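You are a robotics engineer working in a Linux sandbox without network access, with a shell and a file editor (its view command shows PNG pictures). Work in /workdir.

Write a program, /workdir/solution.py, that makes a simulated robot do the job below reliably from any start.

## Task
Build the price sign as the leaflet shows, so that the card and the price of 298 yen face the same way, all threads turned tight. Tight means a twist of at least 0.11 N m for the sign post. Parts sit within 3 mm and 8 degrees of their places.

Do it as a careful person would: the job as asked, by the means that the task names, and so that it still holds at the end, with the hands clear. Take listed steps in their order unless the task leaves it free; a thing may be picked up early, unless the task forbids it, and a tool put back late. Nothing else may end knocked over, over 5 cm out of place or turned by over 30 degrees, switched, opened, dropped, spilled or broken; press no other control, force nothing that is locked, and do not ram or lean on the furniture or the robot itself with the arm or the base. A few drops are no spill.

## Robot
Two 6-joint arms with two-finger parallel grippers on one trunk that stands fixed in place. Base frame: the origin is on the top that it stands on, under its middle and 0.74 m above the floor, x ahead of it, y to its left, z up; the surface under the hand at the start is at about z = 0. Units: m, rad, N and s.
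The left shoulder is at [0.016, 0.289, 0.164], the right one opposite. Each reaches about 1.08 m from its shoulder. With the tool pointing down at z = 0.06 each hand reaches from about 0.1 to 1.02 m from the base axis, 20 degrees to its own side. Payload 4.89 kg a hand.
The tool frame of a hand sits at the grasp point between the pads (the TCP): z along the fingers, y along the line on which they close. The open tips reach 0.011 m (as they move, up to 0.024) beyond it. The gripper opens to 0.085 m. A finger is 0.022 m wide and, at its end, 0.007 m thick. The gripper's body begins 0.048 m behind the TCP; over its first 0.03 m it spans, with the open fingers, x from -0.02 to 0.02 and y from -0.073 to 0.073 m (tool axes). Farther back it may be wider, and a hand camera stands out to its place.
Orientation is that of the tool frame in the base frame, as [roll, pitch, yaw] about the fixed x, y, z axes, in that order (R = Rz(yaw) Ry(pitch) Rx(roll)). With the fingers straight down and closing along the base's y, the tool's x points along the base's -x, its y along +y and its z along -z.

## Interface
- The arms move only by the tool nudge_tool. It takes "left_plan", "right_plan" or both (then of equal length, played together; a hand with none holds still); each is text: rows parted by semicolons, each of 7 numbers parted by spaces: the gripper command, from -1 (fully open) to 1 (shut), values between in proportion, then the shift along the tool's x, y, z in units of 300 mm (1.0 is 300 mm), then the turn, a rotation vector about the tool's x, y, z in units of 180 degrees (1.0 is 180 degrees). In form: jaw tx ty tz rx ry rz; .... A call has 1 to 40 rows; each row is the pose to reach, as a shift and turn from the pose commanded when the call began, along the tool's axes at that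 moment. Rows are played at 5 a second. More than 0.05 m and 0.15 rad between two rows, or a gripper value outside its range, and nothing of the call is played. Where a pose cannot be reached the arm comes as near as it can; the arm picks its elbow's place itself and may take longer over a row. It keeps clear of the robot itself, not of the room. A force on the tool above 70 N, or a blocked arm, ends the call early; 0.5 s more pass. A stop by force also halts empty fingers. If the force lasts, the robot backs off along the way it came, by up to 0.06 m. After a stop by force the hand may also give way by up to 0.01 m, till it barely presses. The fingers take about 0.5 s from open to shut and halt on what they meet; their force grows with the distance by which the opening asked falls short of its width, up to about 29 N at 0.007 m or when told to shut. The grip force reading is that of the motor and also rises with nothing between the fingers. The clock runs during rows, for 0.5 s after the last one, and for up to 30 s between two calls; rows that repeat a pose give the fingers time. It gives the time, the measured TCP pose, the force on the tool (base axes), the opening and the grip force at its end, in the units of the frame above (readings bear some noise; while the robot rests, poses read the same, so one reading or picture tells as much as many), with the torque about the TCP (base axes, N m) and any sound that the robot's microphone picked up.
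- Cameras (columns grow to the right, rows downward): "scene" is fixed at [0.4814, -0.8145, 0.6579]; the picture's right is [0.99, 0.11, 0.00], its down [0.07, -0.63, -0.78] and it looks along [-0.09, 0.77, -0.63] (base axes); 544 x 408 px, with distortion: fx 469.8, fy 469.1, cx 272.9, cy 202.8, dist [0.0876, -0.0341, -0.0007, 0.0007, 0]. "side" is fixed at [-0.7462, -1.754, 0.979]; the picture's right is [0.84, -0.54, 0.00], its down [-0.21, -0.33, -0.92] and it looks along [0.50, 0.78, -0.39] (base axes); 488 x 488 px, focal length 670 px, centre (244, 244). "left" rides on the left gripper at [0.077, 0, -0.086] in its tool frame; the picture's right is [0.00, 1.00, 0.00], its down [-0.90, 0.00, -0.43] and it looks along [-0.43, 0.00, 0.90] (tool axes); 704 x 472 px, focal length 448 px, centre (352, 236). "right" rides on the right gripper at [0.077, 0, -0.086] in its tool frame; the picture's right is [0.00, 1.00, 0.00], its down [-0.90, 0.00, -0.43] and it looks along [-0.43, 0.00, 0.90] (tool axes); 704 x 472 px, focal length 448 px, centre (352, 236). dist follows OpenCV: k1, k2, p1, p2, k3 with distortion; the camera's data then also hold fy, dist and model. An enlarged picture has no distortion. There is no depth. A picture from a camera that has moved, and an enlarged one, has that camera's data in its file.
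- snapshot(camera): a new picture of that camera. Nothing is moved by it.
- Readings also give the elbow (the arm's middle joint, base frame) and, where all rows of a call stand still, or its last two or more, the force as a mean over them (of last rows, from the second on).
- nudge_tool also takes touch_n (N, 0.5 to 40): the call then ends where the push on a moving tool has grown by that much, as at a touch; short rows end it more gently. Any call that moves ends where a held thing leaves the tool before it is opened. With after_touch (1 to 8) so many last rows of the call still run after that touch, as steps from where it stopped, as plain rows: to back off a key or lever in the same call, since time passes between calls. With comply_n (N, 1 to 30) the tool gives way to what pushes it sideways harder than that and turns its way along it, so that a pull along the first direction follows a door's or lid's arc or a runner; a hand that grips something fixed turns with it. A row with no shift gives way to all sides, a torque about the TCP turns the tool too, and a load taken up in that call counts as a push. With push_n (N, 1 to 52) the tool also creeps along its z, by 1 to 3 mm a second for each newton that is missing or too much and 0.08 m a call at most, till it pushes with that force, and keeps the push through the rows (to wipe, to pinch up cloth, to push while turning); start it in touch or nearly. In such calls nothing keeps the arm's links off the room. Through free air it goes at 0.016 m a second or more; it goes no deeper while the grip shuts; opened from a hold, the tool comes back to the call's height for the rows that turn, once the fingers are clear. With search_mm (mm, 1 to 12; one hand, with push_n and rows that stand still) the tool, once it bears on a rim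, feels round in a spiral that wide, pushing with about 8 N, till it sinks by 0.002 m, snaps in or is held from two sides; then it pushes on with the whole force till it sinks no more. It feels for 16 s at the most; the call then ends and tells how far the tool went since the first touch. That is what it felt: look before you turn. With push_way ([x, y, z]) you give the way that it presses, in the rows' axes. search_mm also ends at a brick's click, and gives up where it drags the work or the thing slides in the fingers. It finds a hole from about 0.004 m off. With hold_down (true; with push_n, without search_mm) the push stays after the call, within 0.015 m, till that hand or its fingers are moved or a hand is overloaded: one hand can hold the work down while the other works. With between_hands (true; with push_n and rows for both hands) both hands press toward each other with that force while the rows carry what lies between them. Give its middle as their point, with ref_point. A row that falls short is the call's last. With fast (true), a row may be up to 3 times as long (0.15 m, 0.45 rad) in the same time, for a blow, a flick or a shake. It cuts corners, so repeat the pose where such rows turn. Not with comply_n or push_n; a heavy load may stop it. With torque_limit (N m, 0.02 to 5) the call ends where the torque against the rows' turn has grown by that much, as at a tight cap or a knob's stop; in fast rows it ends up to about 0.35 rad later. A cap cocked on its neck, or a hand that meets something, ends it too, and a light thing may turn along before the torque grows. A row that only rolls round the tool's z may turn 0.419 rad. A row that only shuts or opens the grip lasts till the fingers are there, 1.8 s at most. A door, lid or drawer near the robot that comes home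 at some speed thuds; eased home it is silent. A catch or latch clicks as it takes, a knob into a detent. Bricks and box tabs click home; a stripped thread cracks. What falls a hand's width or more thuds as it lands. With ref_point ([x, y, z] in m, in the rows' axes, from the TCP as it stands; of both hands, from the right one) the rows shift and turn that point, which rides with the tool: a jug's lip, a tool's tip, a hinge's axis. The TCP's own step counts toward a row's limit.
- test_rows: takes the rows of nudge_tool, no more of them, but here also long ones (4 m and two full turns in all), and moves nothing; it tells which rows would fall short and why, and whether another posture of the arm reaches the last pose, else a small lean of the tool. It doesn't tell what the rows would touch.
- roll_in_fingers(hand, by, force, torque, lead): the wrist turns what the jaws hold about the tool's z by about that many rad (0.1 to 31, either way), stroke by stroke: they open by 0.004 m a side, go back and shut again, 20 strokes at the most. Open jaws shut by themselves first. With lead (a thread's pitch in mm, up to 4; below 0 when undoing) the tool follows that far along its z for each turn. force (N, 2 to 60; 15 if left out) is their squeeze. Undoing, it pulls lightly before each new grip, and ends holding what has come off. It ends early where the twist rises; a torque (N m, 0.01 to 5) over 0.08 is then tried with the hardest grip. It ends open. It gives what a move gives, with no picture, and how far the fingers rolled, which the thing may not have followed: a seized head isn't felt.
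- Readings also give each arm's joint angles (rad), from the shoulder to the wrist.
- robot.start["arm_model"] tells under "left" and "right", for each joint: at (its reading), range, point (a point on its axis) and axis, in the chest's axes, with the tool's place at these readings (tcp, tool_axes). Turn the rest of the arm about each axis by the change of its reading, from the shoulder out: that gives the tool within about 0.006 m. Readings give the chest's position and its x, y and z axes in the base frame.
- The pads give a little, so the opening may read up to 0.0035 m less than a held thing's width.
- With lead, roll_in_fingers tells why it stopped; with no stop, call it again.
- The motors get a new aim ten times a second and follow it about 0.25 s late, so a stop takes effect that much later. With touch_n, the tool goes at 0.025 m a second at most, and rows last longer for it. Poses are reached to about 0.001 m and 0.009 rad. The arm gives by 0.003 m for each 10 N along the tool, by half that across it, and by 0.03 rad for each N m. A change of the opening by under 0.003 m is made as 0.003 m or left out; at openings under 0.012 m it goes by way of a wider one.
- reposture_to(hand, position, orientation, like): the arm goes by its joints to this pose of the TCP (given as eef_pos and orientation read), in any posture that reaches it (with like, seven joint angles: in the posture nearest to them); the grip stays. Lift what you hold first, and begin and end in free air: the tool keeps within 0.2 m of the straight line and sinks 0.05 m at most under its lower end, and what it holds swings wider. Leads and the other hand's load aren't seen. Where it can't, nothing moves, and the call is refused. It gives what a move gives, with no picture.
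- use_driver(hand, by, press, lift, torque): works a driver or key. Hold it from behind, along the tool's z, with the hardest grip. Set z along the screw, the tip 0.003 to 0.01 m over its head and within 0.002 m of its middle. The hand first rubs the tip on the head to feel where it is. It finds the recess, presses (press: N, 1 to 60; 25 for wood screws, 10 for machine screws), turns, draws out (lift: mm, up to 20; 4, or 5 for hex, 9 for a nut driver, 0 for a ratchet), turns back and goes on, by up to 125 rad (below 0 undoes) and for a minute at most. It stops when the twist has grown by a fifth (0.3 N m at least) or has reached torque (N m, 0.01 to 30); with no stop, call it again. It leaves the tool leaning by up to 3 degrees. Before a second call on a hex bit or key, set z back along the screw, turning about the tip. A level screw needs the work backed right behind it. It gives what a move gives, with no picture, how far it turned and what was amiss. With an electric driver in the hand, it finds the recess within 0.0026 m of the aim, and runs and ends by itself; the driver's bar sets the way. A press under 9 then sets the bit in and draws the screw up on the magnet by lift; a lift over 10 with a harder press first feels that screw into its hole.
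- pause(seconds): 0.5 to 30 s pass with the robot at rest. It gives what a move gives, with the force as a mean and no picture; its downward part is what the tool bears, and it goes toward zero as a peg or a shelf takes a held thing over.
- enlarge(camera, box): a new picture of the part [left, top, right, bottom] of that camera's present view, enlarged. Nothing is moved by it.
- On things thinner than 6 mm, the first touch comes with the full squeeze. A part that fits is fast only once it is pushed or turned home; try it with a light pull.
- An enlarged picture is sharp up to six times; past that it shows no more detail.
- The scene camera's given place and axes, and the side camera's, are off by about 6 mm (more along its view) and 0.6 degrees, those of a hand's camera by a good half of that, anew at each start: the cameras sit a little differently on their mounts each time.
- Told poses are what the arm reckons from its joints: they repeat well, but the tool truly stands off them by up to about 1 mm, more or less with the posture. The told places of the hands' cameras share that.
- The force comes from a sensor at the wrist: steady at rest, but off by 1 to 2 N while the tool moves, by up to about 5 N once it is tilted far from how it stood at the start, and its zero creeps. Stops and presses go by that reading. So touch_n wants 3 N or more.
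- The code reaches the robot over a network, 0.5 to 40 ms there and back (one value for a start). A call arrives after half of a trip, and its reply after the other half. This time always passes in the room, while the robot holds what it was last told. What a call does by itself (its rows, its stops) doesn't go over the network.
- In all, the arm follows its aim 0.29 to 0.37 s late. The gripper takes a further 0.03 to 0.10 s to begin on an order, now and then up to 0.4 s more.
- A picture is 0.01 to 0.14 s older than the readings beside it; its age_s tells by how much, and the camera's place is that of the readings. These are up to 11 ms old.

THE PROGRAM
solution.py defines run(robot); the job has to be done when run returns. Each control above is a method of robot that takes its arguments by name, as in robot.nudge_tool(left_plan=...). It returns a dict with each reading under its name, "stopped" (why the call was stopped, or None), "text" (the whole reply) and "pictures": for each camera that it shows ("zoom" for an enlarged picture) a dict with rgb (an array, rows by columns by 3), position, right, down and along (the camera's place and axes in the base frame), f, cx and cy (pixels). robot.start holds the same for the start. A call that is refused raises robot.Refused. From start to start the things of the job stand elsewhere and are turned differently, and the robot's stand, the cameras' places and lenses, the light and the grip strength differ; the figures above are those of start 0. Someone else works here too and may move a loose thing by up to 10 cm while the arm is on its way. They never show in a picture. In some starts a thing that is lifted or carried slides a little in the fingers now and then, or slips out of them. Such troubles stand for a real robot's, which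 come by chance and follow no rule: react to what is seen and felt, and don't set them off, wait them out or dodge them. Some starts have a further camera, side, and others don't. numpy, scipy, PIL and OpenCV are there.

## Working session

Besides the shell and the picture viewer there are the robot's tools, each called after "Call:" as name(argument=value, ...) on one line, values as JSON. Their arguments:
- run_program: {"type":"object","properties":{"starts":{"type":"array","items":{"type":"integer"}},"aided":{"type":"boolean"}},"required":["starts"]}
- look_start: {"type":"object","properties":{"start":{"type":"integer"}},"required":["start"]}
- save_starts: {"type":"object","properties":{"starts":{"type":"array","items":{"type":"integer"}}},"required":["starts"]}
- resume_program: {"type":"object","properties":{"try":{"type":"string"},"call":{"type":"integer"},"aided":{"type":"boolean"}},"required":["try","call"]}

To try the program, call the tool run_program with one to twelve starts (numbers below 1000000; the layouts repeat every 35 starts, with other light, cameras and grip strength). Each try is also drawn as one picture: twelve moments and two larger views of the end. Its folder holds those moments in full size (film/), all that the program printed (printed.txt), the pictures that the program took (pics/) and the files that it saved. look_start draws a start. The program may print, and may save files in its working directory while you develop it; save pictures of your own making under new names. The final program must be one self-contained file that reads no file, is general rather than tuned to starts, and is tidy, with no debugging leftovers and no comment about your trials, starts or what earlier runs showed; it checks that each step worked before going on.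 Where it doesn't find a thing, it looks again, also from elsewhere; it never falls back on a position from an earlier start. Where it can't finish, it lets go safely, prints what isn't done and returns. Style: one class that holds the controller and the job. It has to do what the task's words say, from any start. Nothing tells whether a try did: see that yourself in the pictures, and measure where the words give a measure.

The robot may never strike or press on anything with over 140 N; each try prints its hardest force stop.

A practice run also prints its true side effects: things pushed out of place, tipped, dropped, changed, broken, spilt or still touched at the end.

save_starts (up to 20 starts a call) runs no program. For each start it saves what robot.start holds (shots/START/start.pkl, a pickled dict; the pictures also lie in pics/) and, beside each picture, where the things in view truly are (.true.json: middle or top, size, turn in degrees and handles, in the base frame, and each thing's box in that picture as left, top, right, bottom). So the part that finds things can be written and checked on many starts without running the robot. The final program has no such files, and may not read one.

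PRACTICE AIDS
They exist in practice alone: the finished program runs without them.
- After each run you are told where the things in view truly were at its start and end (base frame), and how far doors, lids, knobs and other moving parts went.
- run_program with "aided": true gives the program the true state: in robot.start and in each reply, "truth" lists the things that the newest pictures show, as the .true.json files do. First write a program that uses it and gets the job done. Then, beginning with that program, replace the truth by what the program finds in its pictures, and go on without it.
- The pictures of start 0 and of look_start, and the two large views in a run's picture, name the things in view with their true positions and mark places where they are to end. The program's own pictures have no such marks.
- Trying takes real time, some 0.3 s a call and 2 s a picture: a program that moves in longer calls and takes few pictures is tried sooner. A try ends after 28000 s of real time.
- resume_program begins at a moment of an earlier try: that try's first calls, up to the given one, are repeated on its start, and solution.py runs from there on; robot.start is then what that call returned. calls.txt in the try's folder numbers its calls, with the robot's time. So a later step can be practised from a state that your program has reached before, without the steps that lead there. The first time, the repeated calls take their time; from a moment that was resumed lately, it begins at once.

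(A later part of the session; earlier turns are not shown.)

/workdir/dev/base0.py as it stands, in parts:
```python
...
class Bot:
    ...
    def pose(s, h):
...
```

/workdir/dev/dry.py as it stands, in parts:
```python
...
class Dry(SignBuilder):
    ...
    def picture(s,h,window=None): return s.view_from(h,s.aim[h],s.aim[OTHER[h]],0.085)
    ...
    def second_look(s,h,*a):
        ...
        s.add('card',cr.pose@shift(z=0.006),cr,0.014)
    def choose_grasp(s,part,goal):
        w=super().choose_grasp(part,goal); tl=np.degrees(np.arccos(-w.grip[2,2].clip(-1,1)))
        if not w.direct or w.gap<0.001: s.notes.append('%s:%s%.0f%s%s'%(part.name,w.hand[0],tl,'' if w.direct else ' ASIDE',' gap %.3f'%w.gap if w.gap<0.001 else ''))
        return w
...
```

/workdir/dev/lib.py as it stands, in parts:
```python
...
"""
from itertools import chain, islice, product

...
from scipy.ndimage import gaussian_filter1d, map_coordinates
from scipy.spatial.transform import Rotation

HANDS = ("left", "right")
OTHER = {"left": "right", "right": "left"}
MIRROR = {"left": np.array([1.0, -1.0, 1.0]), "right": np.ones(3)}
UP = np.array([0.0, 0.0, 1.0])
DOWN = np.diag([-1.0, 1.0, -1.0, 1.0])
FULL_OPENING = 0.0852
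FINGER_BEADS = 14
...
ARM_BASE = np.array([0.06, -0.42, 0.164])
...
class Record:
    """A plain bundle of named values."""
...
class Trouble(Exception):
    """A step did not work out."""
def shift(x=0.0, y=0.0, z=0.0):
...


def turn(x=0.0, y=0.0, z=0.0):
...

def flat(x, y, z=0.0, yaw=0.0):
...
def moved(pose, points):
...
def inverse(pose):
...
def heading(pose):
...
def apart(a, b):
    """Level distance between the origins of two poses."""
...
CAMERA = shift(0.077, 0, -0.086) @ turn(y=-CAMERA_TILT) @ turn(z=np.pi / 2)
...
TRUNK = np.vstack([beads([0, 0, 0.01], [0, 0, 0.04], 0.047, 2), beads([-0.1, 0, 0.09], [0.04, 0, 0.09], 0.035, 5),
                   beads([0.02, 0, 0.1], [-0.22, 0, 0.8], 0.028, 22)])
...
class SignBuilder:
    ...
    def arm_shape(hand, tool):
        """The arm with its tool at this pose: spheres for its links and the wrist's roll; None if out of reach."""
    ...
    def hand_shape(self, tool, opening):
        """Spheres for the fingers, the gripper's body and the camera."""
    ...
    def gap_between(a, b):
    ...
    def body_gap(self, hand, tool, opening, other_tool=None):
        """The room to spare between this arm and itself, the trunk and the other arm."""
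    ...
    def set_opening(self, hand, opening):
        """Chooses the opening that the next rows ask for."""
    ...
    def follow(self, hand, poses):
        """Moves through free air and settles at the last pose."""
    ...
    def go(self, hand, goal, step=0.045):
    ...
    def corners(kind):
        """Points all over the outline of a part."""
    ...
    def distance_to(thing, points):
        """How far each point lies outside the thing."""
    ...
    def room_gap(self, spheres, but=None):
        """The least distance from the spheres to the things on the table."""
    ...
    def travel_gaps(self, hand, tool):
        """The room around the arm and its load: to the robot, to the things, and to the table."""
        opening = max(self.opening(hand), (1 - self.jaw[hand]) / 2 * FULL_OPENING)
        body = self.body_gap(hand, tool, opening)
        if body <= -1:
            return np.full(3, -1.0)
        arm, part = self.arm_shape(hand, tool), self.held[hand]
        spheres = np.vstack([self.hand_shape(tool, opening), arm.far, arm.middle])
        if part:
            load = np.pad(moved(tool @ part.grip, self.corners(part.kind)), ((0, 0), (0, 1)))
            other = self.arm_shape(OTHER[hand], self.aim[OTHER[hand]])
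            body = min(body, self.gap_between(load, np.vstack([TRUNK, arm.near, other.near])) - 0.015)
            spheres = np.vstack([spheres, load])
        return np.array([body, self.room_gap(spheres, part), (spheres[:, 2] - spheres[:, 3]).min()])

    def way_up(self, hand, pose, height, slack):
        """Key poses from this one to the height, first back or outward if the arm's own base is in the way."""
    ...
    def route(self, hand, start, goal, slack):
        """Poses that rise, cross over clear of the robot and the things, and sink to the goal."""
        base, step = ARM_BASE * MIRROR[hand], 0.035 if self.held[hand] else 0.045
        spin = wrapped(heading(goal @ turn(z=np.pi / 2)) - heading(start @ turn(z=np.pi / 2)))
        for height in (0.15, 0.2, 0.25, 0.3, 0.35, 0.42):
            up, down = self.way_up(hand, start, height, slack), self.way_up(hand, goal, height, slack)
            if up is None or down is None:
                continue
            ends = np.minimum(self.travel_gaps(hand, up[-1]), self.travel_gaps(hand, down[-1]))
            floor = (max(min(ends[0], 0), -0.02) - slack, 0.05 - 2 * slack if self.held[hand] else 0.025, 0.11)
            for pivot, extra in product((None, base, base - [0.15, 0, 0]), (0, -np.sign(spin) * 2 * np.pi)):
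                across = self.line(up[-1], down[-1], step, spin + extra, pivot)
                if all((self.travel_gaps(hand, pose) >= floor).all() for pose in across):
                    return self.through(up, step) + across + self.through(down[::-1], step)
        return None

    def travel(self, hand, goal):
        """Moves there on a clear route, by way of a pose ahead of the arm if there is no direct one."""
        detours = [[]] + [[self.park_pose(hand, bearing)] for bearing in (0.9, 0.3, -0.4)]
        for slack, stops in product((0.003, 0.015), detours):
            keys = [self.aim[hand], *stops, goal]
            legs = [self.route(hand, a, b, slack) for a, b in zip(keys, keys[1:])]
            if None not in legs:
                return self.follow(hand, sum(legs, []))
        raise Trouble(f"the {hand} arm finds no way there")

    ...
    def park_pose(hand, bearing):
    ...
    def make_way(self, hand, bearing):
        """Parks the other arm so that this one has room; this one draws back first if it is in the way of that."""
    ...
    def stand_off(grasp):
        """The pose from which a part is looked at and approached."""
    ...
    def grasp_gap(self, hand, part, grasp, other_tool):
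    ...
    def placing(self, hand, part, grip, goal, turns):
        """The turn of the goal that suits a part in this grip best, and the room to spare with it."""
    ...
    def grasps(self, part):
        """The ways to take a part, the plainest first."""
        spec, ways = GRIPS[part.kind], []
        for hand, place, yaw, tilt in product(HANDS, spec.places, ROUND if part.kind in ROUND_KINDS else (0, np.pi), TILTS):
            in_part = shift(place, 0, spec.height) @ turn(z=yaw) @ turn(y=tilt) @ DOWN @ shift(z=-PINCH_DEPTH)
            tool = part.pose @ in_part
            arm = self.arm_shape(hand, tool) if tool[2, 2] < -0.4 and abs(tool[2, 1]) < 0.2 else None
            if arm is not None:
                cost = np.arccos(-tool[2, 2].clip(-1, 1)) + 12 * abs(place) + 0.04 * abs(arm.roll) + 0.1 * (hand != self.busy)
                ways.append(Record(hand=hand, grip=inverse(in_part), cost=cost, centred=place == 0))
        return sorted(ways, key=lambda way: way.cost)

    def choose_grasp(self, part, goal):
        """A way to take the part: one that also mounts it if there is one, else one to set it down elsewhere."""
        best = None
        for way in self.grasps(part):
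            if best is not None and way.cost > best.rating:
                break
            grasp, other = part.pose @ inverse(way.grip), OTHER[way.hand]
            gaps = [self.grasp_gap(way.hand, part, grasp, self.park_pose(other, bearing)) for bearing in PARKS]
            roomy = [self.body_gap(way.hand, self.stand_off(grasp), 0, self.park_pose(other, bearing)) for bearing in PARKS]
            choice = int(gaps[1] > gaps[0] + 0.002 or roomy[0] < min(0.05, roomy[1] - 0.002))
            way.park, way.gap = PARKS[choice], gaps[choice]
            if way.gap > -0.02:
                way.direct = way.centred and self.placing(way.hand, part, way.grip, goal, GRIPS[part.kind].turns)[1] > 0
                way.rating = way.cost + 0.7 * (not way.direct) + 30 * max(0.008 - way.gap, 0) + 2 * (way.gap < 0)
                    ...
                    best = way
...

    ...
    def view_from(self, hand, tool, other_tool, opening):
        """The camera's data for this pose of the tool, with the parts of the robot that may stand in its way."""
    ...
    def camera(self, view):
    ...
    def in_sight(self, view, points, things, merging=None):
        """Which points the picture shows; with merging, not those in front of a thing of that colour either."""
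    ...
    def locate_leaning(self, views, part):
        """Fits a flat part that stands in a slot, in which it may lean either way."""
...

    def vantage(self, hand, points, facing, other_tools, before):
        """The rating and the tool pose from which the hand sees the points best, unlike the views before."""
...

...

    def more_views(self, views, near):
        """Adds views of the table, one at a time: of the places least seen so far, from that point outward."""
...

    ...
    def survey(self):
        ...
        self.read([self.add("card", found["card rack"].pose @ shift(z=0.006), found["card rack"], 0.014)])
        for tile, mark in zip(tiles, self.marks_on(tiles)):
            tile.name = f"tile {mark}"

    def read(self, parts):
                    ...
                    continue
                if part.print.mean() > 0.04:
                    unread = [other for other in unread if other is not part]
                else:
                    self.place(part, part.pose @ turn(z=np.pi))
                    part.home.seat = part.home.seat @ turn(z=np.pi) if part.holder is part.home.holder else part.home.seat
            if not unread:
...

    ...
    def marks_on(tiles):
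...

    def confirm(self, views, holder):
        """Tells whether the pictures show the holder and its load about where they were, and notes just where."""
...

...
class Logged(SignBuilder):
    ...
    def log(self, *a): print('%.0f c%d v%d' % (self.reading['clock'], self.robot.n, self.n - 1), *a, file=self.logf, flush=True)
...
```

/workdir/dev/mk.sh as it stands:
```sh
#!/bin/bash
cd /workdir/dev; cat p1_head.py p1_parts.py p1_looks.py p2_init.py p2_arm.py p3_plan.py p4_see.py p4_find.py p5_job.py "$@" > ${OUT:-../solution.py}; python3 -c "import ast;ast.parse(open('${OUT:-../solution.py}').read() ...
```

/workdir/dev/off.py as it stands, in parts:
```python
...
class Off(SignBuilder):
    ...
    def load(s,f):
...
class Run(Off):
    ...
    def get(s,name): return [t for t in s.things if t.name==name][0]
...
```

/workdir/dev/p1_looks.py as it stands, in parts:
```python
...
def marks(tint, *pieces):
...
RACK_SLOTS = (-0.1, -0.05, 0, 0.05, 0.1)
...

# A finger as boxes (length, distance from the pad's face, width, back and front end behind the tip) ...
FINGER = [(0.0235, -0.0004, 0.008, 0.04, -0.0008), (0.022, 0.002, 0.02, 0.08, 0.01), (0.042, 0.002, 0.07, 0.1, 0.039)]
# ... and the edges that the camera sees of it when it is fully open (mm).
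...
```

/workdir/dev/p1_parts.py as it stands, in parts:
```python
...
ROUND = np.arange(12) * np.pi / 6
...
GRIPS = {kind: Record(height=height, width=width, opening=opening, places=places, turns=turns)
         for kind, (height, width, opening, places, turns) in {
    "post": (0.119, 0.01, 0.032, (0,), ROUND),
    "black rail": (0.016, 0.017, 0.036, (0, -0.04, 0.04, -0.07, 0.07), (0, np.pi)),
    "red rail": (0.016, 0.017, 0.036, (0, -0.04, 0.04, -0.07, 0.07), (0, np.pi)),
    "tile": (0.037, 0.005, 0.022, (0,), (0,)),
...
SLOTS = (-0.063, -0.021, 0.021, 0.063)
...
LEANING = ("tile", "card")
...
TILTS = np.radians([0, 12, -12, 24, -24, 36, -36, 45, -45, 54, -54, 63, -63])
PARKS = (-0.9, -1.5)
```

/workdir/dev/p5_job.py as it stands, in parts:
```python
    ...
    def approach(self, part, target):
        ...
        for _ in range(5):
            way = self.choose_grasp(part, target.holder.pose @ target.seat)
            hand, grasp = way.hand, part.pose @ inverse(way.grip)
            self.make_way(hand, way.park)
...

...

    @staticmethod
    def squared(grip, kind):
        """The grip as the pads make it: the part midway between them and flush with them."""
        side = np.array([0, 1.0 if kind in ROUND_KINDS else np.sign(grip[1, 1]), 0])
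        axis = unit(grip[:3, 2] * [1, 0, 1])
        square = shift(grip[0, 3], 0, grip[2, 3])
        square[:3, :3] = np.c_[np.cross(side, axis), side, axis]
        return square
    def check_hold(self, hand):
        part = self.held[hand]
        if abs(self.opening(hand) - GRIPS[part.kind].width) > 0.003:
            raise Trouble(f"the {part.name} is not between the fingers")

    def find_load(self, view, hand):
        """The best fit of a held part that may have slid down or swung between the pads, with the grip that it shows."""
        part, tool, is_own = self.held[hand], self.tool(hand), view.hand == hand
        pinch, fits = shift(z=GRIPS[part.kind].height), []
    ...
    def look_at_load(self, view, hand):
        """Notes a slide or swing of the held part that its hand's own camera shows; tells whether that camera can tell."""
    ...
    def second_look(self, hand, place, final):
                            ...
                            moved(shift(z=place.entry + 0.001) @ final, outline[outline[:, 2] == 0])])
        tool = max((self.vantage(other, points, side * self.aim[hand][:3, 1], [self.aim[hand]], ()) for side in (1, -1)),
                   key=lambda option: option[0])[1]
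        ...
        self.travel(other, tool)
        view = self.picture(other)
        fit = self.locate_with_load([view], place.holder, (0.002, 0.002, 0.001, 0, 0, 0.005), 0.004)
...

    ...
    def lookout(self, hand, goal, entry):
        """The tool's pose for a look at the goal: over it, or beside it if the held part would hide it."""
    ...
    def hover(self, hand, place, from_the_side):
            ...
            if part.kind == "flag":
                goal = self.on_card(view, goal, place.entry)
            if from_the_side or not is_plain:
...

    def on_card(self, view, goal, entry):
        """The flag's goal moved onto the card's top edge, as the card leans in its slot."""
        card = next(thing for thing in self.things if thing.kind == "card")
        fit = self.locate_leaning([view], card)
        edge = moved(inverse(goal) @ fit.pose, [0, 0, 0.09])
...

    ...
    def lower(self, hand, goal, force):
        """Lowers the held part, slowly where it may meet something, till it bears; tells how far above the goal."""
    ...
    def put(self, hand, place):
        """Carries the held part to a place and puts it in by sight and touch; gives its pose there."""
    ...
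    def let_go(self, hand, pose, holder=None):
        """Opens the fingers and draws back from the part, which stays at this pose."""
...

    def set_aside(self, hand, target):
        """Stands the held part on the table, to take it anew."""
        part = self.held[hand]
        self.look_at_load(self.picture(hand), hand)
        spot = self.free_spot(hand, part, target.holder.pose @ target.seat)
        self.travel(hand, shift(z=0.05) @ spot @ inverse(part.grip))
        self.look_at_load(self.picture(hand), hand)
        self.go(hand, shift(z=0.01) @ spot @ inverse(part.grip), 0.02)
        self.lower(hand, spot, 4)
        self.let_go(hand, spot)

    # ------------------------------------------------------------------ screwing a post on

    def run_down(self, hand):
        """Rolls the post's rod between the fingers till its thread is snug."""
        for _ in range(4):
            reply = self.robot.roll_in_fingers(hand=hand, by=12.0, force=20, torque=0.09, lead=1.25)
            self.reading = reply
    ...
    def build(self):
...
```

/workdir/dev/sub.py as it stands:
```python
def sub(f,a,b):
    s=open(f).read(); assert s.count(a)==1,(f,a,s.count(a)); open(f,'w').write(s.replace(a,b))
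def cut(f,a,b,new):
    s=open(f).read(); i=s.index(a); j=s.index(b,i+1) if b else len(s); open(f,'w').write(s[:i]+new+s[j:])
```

```bash
cd /workdir/dev; cat > t18.py <<'E'
from off import *
F=pickle.load(open('foot2.pkl','rb'))
for d in sorted(glob.glob('/workdir/runs/01[3-9]*')+glob.glob('/workdir/runs/021*')):
    st=int(d.split('start')[1])
    for f in sorted(glob.glob(d+'/v*survey*.pkl')):
        t=[t for t in map(true_thing,pickle.load(open(f,'rb')).get('truth') or []) if t and t.kind=='foot']
        if t: print(st,t[0].pose[:2,3].round(3),round(np.degrees(heading(t[0].pose))),end='; '); F[st]=t[0].pose; break
F[20]=flat(0.35,0.1,0,-np.pi/2); F[29]=flat(0.35,-0.08,0,-np.pi/2)
pickle.dump(F,open('foot.pkl','wb'))
E
python3 t18.py; echo; OUT=lib.py ./mk.sh x_log.py; python3 dry.py 0 4 30; python3 dry.py 0.35 1; grep -B3 -A3 "no way" ../runs/021_start4/log.txt | head -12 | cut -c1-150;  grep -B12 -A1 "no way" ../runs/021_start1/log.txt | head -16 | cut -c1-150
```

```text
0 [ 0.31 -0.04] -90; 1 [0.31 0.11] -90; 2 [0.36 0.11] -90; 3 [0.36 0.01] -90; 1 [0.31 0.11] -90; 10 [ 0.36 -0.09] -90; 11 [0.36 0.01] -90; 12 [0.36 0.01] -90; 4 [0.36 0.11] -90; 5 [0.36 0.11] -90; 6 [0.36 0.11] -90; 7 [0.36 0.11] -90; 8 [0.36 0.01] -90; 9 [0.36 0.06] -90; 0 [ 0.31 -0.04] -90; 2 [0.36 0.11] -90; 0 [ 0.31 -0.04] -90; 2 [0.36 0.11] -90; 1 [0.31 0.11] -90; 3 [0.36 0.01] -90; 4 [0.36 0.11] -90; 5 [0.36 0.11] -90; 
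4 ok cpu 14 tile 8:l36 ASIDE
30 FAIL the black rail could not be mounted cpu 78 black rail:r24 ASIDE; !the right arm finds no way there
1 ok cpu 16 !the black rail sits too far askew in the fingers; tile 2:l54 ASIDE; tile 9:l36 ASIDE; tile 8:l24 ASIDE gap -0.012
711 c276 v64   look ok 0.62/56 [-0.0 -0.1] true-est [0.2 -0.4 0.0] tilt 0
722 c281 v65   load 0.63/50 [-0.2 0.1] 0.0deg true-est [0.4 -0.1 -0.6] tilt 1
722 c281 v65   confirm foot ok 0.65/157 w1.00 doubt [0.1 0.1] [-0.2 0.2] true-est [0.1 0.7 0.5] tilt 0
723 c282 v65 TROUBLE the left arm finds no way there; looking again
730 c284 v66   load 0.62/48 [-0.2 0.1] 0.0deg true-est [0.3 -0.1 -0.5] tilt 0
737 c286 v67   load 0.53/48 [-0.2 0.1] 0.0deg true-est [-0.2 0.4 0.1] tilt 0
741 c288 v67   lowered 4 left 0.1 
--
810 c326 v83   look ok 0.55/56 [0.1 -0.2] true-est [0.1 0.4 0.0] tilt 0
820 c331 v84   load 0.62/50 [-0.0 0.3] -0.0deg true-est [0.1 -1.0 -0.9] tilt 0
820 c331 v84   confirm foot ok 0.65/158 w1.00 doubt [0.1 0.1] [-0.4 -0.9] true-est [0.2 1.0 0.5] tilt 0
822 c332 v84 TROUBLE the left arm finds no way there; looking again
402 c125 v29   side 0.89/198 [-3.1 0.5] -0.4deg true-est [-1.1 0.4 0.4] tilt 1
412 c126 v29 TROUBLE the black rail sits too far askew in the fingers; looking again
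413 c128 v30   load 0.85/173 [-0.2 -1.6] 0.5deg true-est [-0.8 0.4 2.0] tilt 0
420 c130 v31   load 0.91/187 [-0.1 -1.4] 0.4deg true-est [-1.4 1.0 2.4] tilt 0
426 c132 v31   lowered 4 left -0.5 
429 c134 v31 SEEK black rail
441 c139 v32   search black rail 1 [('0.46/0.88', [0.399, 0.401])]
441 c139 v32   search black rail 1 [('0.50/0.73', [0.397, 0.402])]
441 c139 v32 SOUGHT black rail [0.4 0.4 0. ] -> [0.399 0.401 0.   ] up 1.00 on None true-est [-1.1 0.8 0.0] tilt 0
441 c139 v32 grasp black rail right tilt 0 gap 0.025 direct
454 c142 v33   look ok 0.89/225 [0.2 0.3] true-est [-1.2 0.5 0.0] tilt 0
456 c144 v34   look ok 0.91/200 [-0.5 -0.1] true-est [-0.7 0.6 0.0] tilt 0
462 c147 v34 TROUBLE the right arm finds no way there; looking again
473 c149 v35   load 0.92/142 [-0.4 -0.7] 0.5deg true-est [-0.4 0.6 0.6] tilt 0
473 c149 v35 TROUBLE the right arm finds no way there; looking again
493 c151 v36   load 0.89/142 [-0.4 -0.7] 0.5deg true-est [-0.4 0.6 0.6] tilt 0
```

```bash
cd /workdir/dev; cat > t19.py <<'E'
from dry import *
np.set_printoptions(precision=3,suppress=True,linewidth=200)
def why(s,h,start,goal):
    print('hand',h,'start',start[:3,3],start[:3,2],'goal',goal[:3,3],goal[:3,2],'other',s.aim[OTHER[h]][:3,3],'held',s.held[h] and s.held[h].name)
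    print('gaps start',s.travel_gaps(h,start),'goal',s.travel_gaps(h,goal),'rolls',s.arm_shape(h,start).roll,s.arm_shape(h,goal).roll)
    for H in (0.15,0.25,0.35,0.42):
        u,d=s.way_up(h,start,H,0.015),s.way_up(h,goal,H,0.015); print(H,u is not None,d is not None, u and s.travel_gaps(h,u[-1]), d and s.travel_gaps(h,d[-1]))
class D(Dry):
    def travel(s,h,goal):
        try: super().travel(h,goal)
        except Trouble:
            import traceback; print([f.name for f in traceback.extract_stack()[-4:-1]]); why(s,h,s.aim[h],goal); sys.exit()
if sys.argv[1]=='dry': D(int(sys.argv[2])).build()
else:
    from off import Run
    r=Run('021_start4'); v=r.at(65); r.aim=dict(v.p['aims']); r.jaw={'left':-1,'right':1}; r.headroom=0.12; r.busy='right'
    part=r.part; goal=r.sign.pose@shift(0.105,0,0.072); print(v.hand,part.name,part.pose[:3,3])
    def tr(h,g): why(r,h,r.aim[h],g); sys.exit()
    r.travel=tr; r.second_look('right',Record(entry=0.089,holder=r.sign),shift(*part.pose[:2,3],0.072))
E
python3 t19.py dry 30; python3 t19.py run
```

```text
['mount', 'try_mounting', 'set_aside']
hand right start [0.206 0.301 0.057] [-0.139  0.382 -0.914] goal [0.16  0.115 0.077] [ 0.     0.407 -0.914] other [0.09  0.839 0.42 ] held black rail
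gaps start [-0.002  0.059  0.03 ] goal [0.059 0.058 0.05 ] rolls -0.7880610719168484 -0.49038618951022556
0.15 False True None [0.062 0.11  0.123]
0.25 False True None [0.118 0.204 0.223]
0.35 False True None [0.114 1.    0.323]
0.42 False True None [0.102 1.    0.393]
right tube [0.36 0.21 0.21]
hand left start [0.32 0.75 0.42] [ 0.  0. -1.] goal [0.2  0.21 0.34] [ 0.64 -0.   -0.76] other [0.36 0.22 0.26] held None
gaps start [0.04 1.   0.41] goal [0.04 0.16 0.33] rolls -0.3356375082990519 0.7870325538591894
0.15 True True [0.04 1.   0.41] [0.04 0.16 0.33]
0.25 True True [0.04 1.   0.41] [0.04 0.16 0.33]
0.35 True True [0.04 1.   0.41] [0.04 0.16 0.34]
0.42 True True [0.04 1.   0.41] [0.04 1.   0.4 ]
```

```bash
cd /workdir/dev; cat > e1.py <<'E'
from sub import *
sub('p1_head.py','from itertools import chain','from contextlib import contextmanager\nfrom itertools import chain')
sub('p1_head.py','from scipy.spatial.transform','from scipy.optimize import linear_sum_assignment\nfrom scipy.spatial.transform')
sub('p1_looks.py','''
# A finger as boxes''','''MARKS = "2", "5", "8", "9", "yen"
GLYPHS = np.array([[[sign == "#" for sign in glyph] for glyph in row.split()] for row in """\\
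    ...#####...  .#########.  ...#####...  ...#####...  ...........
    .#########.  .#########.  .#########.  ..########.  ...........
    .##########  .####......  ##########.  .##########  ...........
    #####..####  .###.......  ####...####  .####..####  ...........
    #####..####  .########..  ####..#####  #####..####  ###########
    .#....#####  .#########.  .#########.  #####..####  ##..###..##
    ......####.  .####.#####  .########..  .##########  ##...#...##
    .....####..  .......####  ##########.  .##########  ##...#...##
    ....#####..  .......####  ####...####  ...########  ###########
    ..#####....  ####...####  ####..#####  .......####  ###########
    ..####.....  #####..####  ####..#####  .####..####  ##.......##
    .##########  ###########  ##########.  .####.#####  ##.......##
    ###########  .#########.  .#########.  .#########.  ##......###
    ###########  ..#######..  ..#######..  ..#######..  ##.....####""".splitlines()], float).swapaxes(0, 1)

# A finger as boxes''')
cut('p4_find.py','    @staticmethod\n    def marks_on','    def confirm','''    @staticmethod
    def likeness(face):
        """How well the print on a tile's face agrees with each of the marks."""
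        sample = cv2.resize(face[2:30, 4:21].astype(np.float32), GLYPHS.shape[:0:-1], interpolation=cv2.INTER_AREA)
        return np.nan_to_num(np.corrcoef(sample.ravel(), GLYPHS.reshape(len(MARKS), -1))[0, 1:])

''')
sub('p4_find.py','''        for tile, mark in zip(tiles, self.marks_on(tiles)):
            tile.name = f"tile {mark}"
''','''        for tile, index in zip(tiles, linear_sum_assignment([-self.likeness(tile.print) for tile in tiles])[1]):
            tile.name = f"tile {MARKS[index]}"
''')
sub('p4_find.py','''                if part.print.mean() > 0.04:
                    unread = [other for other in unread if other is not part]
                else:
''','''                if part.print.mean() > 0.04:
                    if part.kind == "card" or self.likeness(part.print).max() > 0.7:
                        unread = [other for other in unread if other is not part]
                else:
''')
# routes
sub('p3_plan.py','''        opening = max(self.opening(hand), (1 - self.jaw[hand]) / 2 * FULL_OPENING)
        body = self.body_gap(hand, tool, opening)
        if body <= -1:
            return np.full(3, -1.0)
        arm, part = self.arm_shape(hand, tool), self.held[hand]
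''','''        part = self.held[hand]
        opening = GRIPS[part.kind].width if part else max(self.opening(hand), (1 - self.jaw[hand]) / 2 * FULL_OPENING)
        body = self.body_gap(hand, tool, opening)
        if body <= -1:
            return np.full(3, -1.0)
        arm = self.arm_shape(hand, tool)
''')
cut('p3_plan.py','    def travel(self','    @staticmethod\n    def park_pose','''    def way_to(self, hand, goal):
        """Poses of a clear route, by way of a pose ahead of the arm if there is no direct one; None if there is none."""
        detours = [[]] + [[self.park_pose(hand, bearing)] for bearing in (0.9, 0.3, -0.4)]
        for slack in (0.003, 0.015):
            if all(any(self.way_up(hand, end, height, slack) for height in LEVELS) for end in (self.aim[hand], goal)):
                for stops in detours:
                    keys = [self.aim[hand], *stops, goal]
                    legs = [self.route(hand, a, b, slack) for a, b in zip(keys, keys[1:])]
                    if None not in legs:
                        return sum(legs, [])
        return None

    def travel(self, hand, goal):
        poses = self.way_to(hand, goal)
        if poses is None:
            raise Trouble(f"the {hand} arm finds no way there")
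        self.follow(hand, poses)

    @contextmanager
    def supposing(self, *parts):
        """Lets a plan change what is known of the hands and these parts, and takes it all back."""
        aim, held, states = dict(self.aim), dict(self.held), [dict(vars(part)) for part in parts]
        try:
            yield
        finally:
            self.aim, self.held = aim, held
            for part, state in zip(parts, states):
                vars(part).update(state)

    def suppose_parked(self, hand, bearing):
        """Goes on planning as if way had been made for the hand."""
        if self.body_gap(OTHER[hand], self.park_pose(OTHER[hand], bearing), FULL_OPENING) < 0.01:
            self.aim[hand] = self.park_pose(hand, 0.3)
        self.aim[OTHER[hand]] = self.park_pose(OTHER[hand], bearing)

''')
sub('p3_plan.py','for height in (0.15, 0.2, 0.25, 0.3, 0.35, 0.42):','for height in LEVELS:')
sub('p1_parts.py','PARKS = (-0.9, -1.5)\n','PARKS = (-0.9, -1.5)\nLEVELS = (0.15, 0.2, 0.25, 0.3, 0.35, 0.42)\n')
cut('p3_plan.py','    def choose_grasp',None,'''    def rated_grasps(self, part, goal):
        """The ways to take a part that leave room for the hand, the best first; direct ones also mount it."""
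        waiting = []
        for way in self.grasps(part):
            while waiting and waiting[0].rating <= way.cost:
                yield waiting.pop(0)
            grasp, other = part.pose @ inverse(way.grip), OTHER[way.hand]
            gaps = [self.grasp_gap(way.hand, part, grasp, self.park_pose(other, bearing)) for bearing in PARKS]
            roomy = [self.body_gap(way.hand, self.stand_off(grasp), 0, self.park_pose(other, bearing)) for bearing in PARKS]
            choice = int(gaps[1] > gaps[0] + 0.002 or roomy[0] < min(0.05, roomy[1] - 0.002))
            way.park, way.gap = PARKS[choice], gaps[choice]
            if way.gap > -0.02:
                way.turn, room = self.placing(way.hand, part, way.grip, goal, GRIPS[part.kind].turns)
                way.direct = way.centred and room > 0
                way.rating = way.cost + 0.7 * (not way.direct) + 30 * max(0.008 - way.gap, 0) + 2 * (way.gap < 0)
                waiting = sorted(waiting + [way], key=lambda other: other.rating)
        yield from waiting

    def choose_grasp(self, part, target, must_mount=False):
        """The best way to take the part that the arm can follow through, to the target or to a stopover; or None."""
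        goal = self.pose_of(target)
        for way in islice(self.rated_grasps(part, goal), 2 if must_mount else 12):
            hand, grasp = way.hand, part.pose @ inverse(way.grip)
            if must_mount and not (way.direct and way.gap > 0.003):
                continue
            with self.supposing(part):
                self.suppose_parked(hand, way.park)
                if self.way_to(hand, self.stand_off(grasp)):
                    self.held[hand], part.grip, self.aim[hand] = part, way.grip, shift(z=0.03) @ grasp
                    if (self.way_to(hand, self.lookout(hand, goal @ turn(z=way.turn), target.entry)) if way.direct
                            else self.stopover(hand, target)):
                        return way
        return None

    @staticmethod
    def pose_of(place):
        return place.holder.pose @ place.seat if place.holder else place.seat

    def the(self, kind):
        return next(thing for thing in self.things if thing.kind == kind)

    def empty_slots(self, part):
        """The places that hold a tile or the card upright and are not taken."""
        rack = self.the(f"{part.kind} rack")
        slots = [Record(holder=rack, seat=shift(x, 0, 0.006), entry=0.014) for x in (RACK_SLOTS if part.kind == "tile" else [0])]
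        slots += [Record(holder=self.sign, seat=shift(x, 0, 0.056), entry=0.016) for x in SLOTS if part.kind == "tile"]
        return [Record(**{**vars(slot), "seat": slot.seat @ turn(z=yaw)}) for slot in slots for yaw in (0, np.pi)
                if all(apart(other.pose, self.pose_of(slot)) > 0.02 for other in self.things if other.kind == part.kind and other is not part)]

    def free_spots(self, hand, part):
        """The places on the table that are free for the held part, the roomy and handy ones first."""
        spots = [flat(x, y, 0, yaw) for x, y in product(np.arange(0.16, 0.53, 0.04), np.arange(-0.4, 0.5, 0.04))
                 for yaw in np.arange(4) * np.pi / 2]
        outline, base = self.corners(part.kind), shift(*ARM_BASE * MIRROR[hand])
        spots.sort(key=lambda spot: abs(apart(spot, base) - 0.42) + 0.5 * apart(spot, self.aim[hand]))
        for least, most in ((0.04, np.inf), (0.02, 0.04)):
            for spot in spots:
                if least < self.room_gap(np.pad(moved(spot, outline), ((0, 0), (0, 1))), part) <= most:
                    yield Record(holder=None, seat=spot, entry=0.0)

    def stopover(self, hand, target):
        """A place where the held part can be stood so that a better grip mounts it; None if there is none."""
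        part = self.held[hand]
        places = self.empty_slots(part) if part.kind in LEANING else self.free_spots(hand, part)
        roomy = (place for place in places if self.placing(hand, part, part.grip, self.pose_of(place), [0])[1] > 0.002 * (1 + 3 * (not place.holder)))
        for place in islice(roomy, 20):
            over = shift(z=place.entry + 0.05) @ self.pose_of(place) @ inverse(part.grip)
            with self.supposing(part):
                self.held[hand], self.aim[hand], part.pose = None, over, self.pose_of(place)
                leads_on = target is None or self.choose_grasp(part, target, must_mount=True)
            if leads_on and self.way_to(hand, over):
                return place
        return None
''')
sub('p3_plan.py','''            if arm is not None:
                cost''','''            palm = self.hand_shape(tool, spec.width)[-6:]
            if arm is not None and (self.distance_to(part, palm[:, :3]) > palm[:, 3] - 0.002).all():
                cost''')
sub('p5_job.py','''            way = self.choose_grasp(part, target.holder.pose @ target.seat)
''','''            way = self.choose_grasp(part, target)
            if way is None:
                raise Trouble(f"no hand gets at the {part.name}")
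''')
cut('p5_job.py','    def set_aside','    # ------------------------------------------------------------------ screwing','''    def set_aside(self, hand, target):
        """Stands the held part in a slot or on the table, to take it anew."""
        part = self.held[hand]
        self.look_at_load(self.picture(hand), hand)
        place = self.stopover(hand, target) or self.stopover(hand, None)
        if place is None:
            raise Trouble(f"there is no room to set the {part.name} down")
        if place.holder:
            part.home = place
            return self.let_go(hand, self.put(hand, place), place.holder)
        self.travel(hand, shift(z=0.05) @ place.seat @ inverse(part.grip))
        self.look_at_load(self.picture(hand), hand)
        self.go(hand, shift(z=0.01) @ place.seat @ inverse(part.grip), 0.02)
        self.lower(hand, place.seat, 4)
        self.let_go(hand, place.seat)

''')
sub('p5_job.py','''        card = next(thing for thing in self.things if thing.kind == "card")
        fit = self.locate_leaning([view], card)''','''        fit = self.locate_leaning([view], self.the("card"))''')
sub('p5_job.py','def on_card(self, view, goal, entry)','def on_card(self, view, goal)')
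sub('p5_job.py','self.on_card(view, goal, place.entry)','self.on_card(view, goal)')
# vantages with a route
cut('p4_find.py','    def vantage','    def more_views','''    def vantages(self, hand, points, facing, before=()):
        """Rated poses of the tool from which the hand sees the points, unlike the views before; the best first."""
        options, middle = [], points.mean(0)
        for lean, azimuth, distance in product((0.1, 0.45, 0.75, 1.0), ROUND, (0.32, 0.42, 0.52)):
            ray = moved(turn(z=azimuth) @ turn(y=lean), UP)
            eye = middle + distance * ray
            tool = flat(*eye, azimuth + np.pi) @ turn(y=0.3 - lean) @ DOWN @ shift(*-CAMERA[:3, 3])
            if self.body_gap(hand, tool, FULL_OPENING) < 0.015:
                continue
            arm = self.arm_shape(hand, tool)
            spheres = np.vstack([self.hand_shape(tool, FULL_OPENING), arm.far, arm.middle])
            if (spheres[:, 2] - spheres[:, 3]).min() > self.headroom and self.room_gap(spheres) > 0.04:
                view = self.view_from(hand, tool, self.aim[OTHER[hand]], FULL_OPENING)
                rating = 3 * self.in_sight(view, points, self.things).mean() + min(ray @ facing, 0.75) - distance
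                rating -= 0.1 * apart(tool, self.aim[hand]) + 0.6 * any(np.linalg.norm(self.camera(view)[:3, 3] - eye) < 0.12 for view in before)
                options.append(Record(rating=rating, hand=hand, tool=tool))
        return sorted(options, key=lambda option: -option.rating)

    def go_and_look(self, points, facing=UP, before=()):
        """Brings the better placed of the empty hands to where it sees the points, and tells which."""
        options = []
        for hand, bearing in product([hand for hand in HANDS if not self.held[hand]], PARKS):
            with self.supposing():
                self.suppose_parked(hand, bearing)
                options += [(option.rating + 0.1 * (hand == self.busy) + 0.1 * bearing, hand, bearing, option.tool)
                            for option in self.vantages(hand, points, facing, before)[:4]]
        for _, hand, bearing, tool in sorted(options, key=lambda option: -option[0]):
            self.set_opening(hand, FULL_OPENING)
            with self.supposing():
                self.suppose_parked(hand, bearing)
                if not self.way_to(hand, tool):
                    continue
            self.make_way(hand, bearing)
            self.travel(hand, tool)
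            return hand
        raise Trouble("no hand gets a view of the place")

''')
cut('p5_job.py','        tool = max((self.vantage(other','        view = self.picture(other)','''        options = [option for side in (1, -1) for option in self.vantages(other, points, side * self.aim[hand][:3, 1])]
        self.set_opening(other, FULL_OPENING)
        poses = next(filter(None, (self.way_to(other, option.tool) for option in sorted(options, key=lambda option: -option.rating)[:6])), None)
        if poses is None:
            return
        self.follow(other, poses)
''')
sub('x_log.py','''    def choose_grasp(self, part, goal):
        way = super().choose_grasp(part, goal)
        self.log(''','''    def choose_grasp(self, part, goal, must_mount=False):
        way = super().choose_grasp(part, goal, must_mount)
        way and not must_mount and self.log(''')
sub('dry.py','''    def choose_grasp(s,part,goal):
        w=super().choose_grasp(part,goal); tl''','''    def choose_grasp(s,part,goal,must_mount=False):
        w=super().choose_grasp(part,goal,must_mount)
        if must_mount or not w: return w
        tl''')
E
python3 e1.py && OUT=lib.py ./mk.sh x_log.py && (python3 dry.py 0 1 3 4 > a.txt & python3 dry.py 0 30 10 11 > b.txt; wait; cat a.txt b.txt)
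```

```text
1 ok cpu 29 tile 2:r45 gap -0.012; tile 9:r24 ASIDE gap 0.000; tile 8:l24 ASIDE gap -0.012
3 ok cpu 26 tile yen:l45 ASIDE
4 ok cpu 21 tile 8:l36 ASIDE
30 ok cpu 64 black rail:l24 ASIDE
10 ok cpu 21 
11 ok cpu 26 tile yen:l36 ASIDE
```

```bash
cd /workdir/dev; cat > e2.py <<'E'
from sub import *
sub('dry.py',"""' gap %.3f'%w.gap if w.gap<0.001 else ''""","""' gap %.3f %s'%(w.gap,s.why(w,part)) if w.gap<0.001 else ''""")
sub('dry.py',"    def choose_grasp","""    def why(s,w,part):
        g=part.pose@inverse(w.grip); h=w.hand; o=GRIPS[part.kind].opening; out=[]
        for nm,t in (('at',g),('up',shift(z=0.03)@g),('off',s.stand_off(g))):
            a=s.arm_shape(h,t); gr=s.hand_shape(t,o); sp=np.vstack([gr,a.far]); ot=s.park_pose(OTHER[h],w.park); b=s.arm_shape(OTHER[h],ot); mv=np.vstack([a.near[9:],a.middle,a.far,gr]); H=sp[:,2]-sp[:,3]
            out+=[(s.gap_between(sp,a.near)-0.033,nm+'-self'),(s.gap_between(gr[-3:],a.middle)-0.01,nm+'-cam'),(s.gap_between(mv,TRUNK)-0.01,nm+'-trunk'),(s.gap_between(mv,np.vstack([b.near,b.middle,b.far]))-0.05,nm+'-other'),(H[FINGER_BEADS:].min()-0.008,nm+'-table')]
            out+=[((s.distance_to(x,sp[:,:3])-sp[:,3]).min()-0.003-0.012*(x.kind=='leaflet'),nm+'-'+x.name) for x in s.things if x is not part]
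        return min(out)[1]
    def choose_grasp""")
E
python3 e2.py; (python3 dry.py 0 $(seq 0 2 34) > a.txt & python3 dry.py 0 $(seq 1 2 33) > b.txt; wait; sort -n a.txt b.txt | awk 'NF>4 || $2!="ok"')
```

```text
1 ok cpu 29 tile 2:r45 gap -0.012 up-other; tile 9:r24 ASIDE gap 0.000 at-other; tile 8:l24 ASIDE gap -0.012 at-self
3 ok cpu 29 tile yen:l45 ASIDE
4 ok cpu 25 tile 8:l36 ASIDE
5 ok cpu 21 black rail:l54 ASIDE
6 ok cpu 40 black rail:r24 ASIDE
11 ok cpu 27 tile yen:l36 ASIDE
14 ok cpu 24 tile yen:l12 ASIDE
16 ok cpu 24 sleeve -0.002; tile 2:r0 gap -0.011 at-post; tile 9:r0 gap -0.014 at-tile 2
17 ok cpu 29 red rail:l0 ASIDE
21 ok cpu 27 flag:r36 gap -0.015 at-self
22 ok cpu 20 tile yen:l36 ASIDE
23 ok cpu 20 tile 9:l0 gap 0.001 at-self
24 ok cpu 26 red rail:r54 ASIDE
30 ok cpu 75 black rail:l24 ASIDE
33 ok cpu 29 tile yen:l63 ASIDE
34 ok cpu 24 cap:l0 gap 0.001 up-red rail
```

```bash
cd /workdir/dev; ./mk.sh x_log.py
```

```text
(no output)
```

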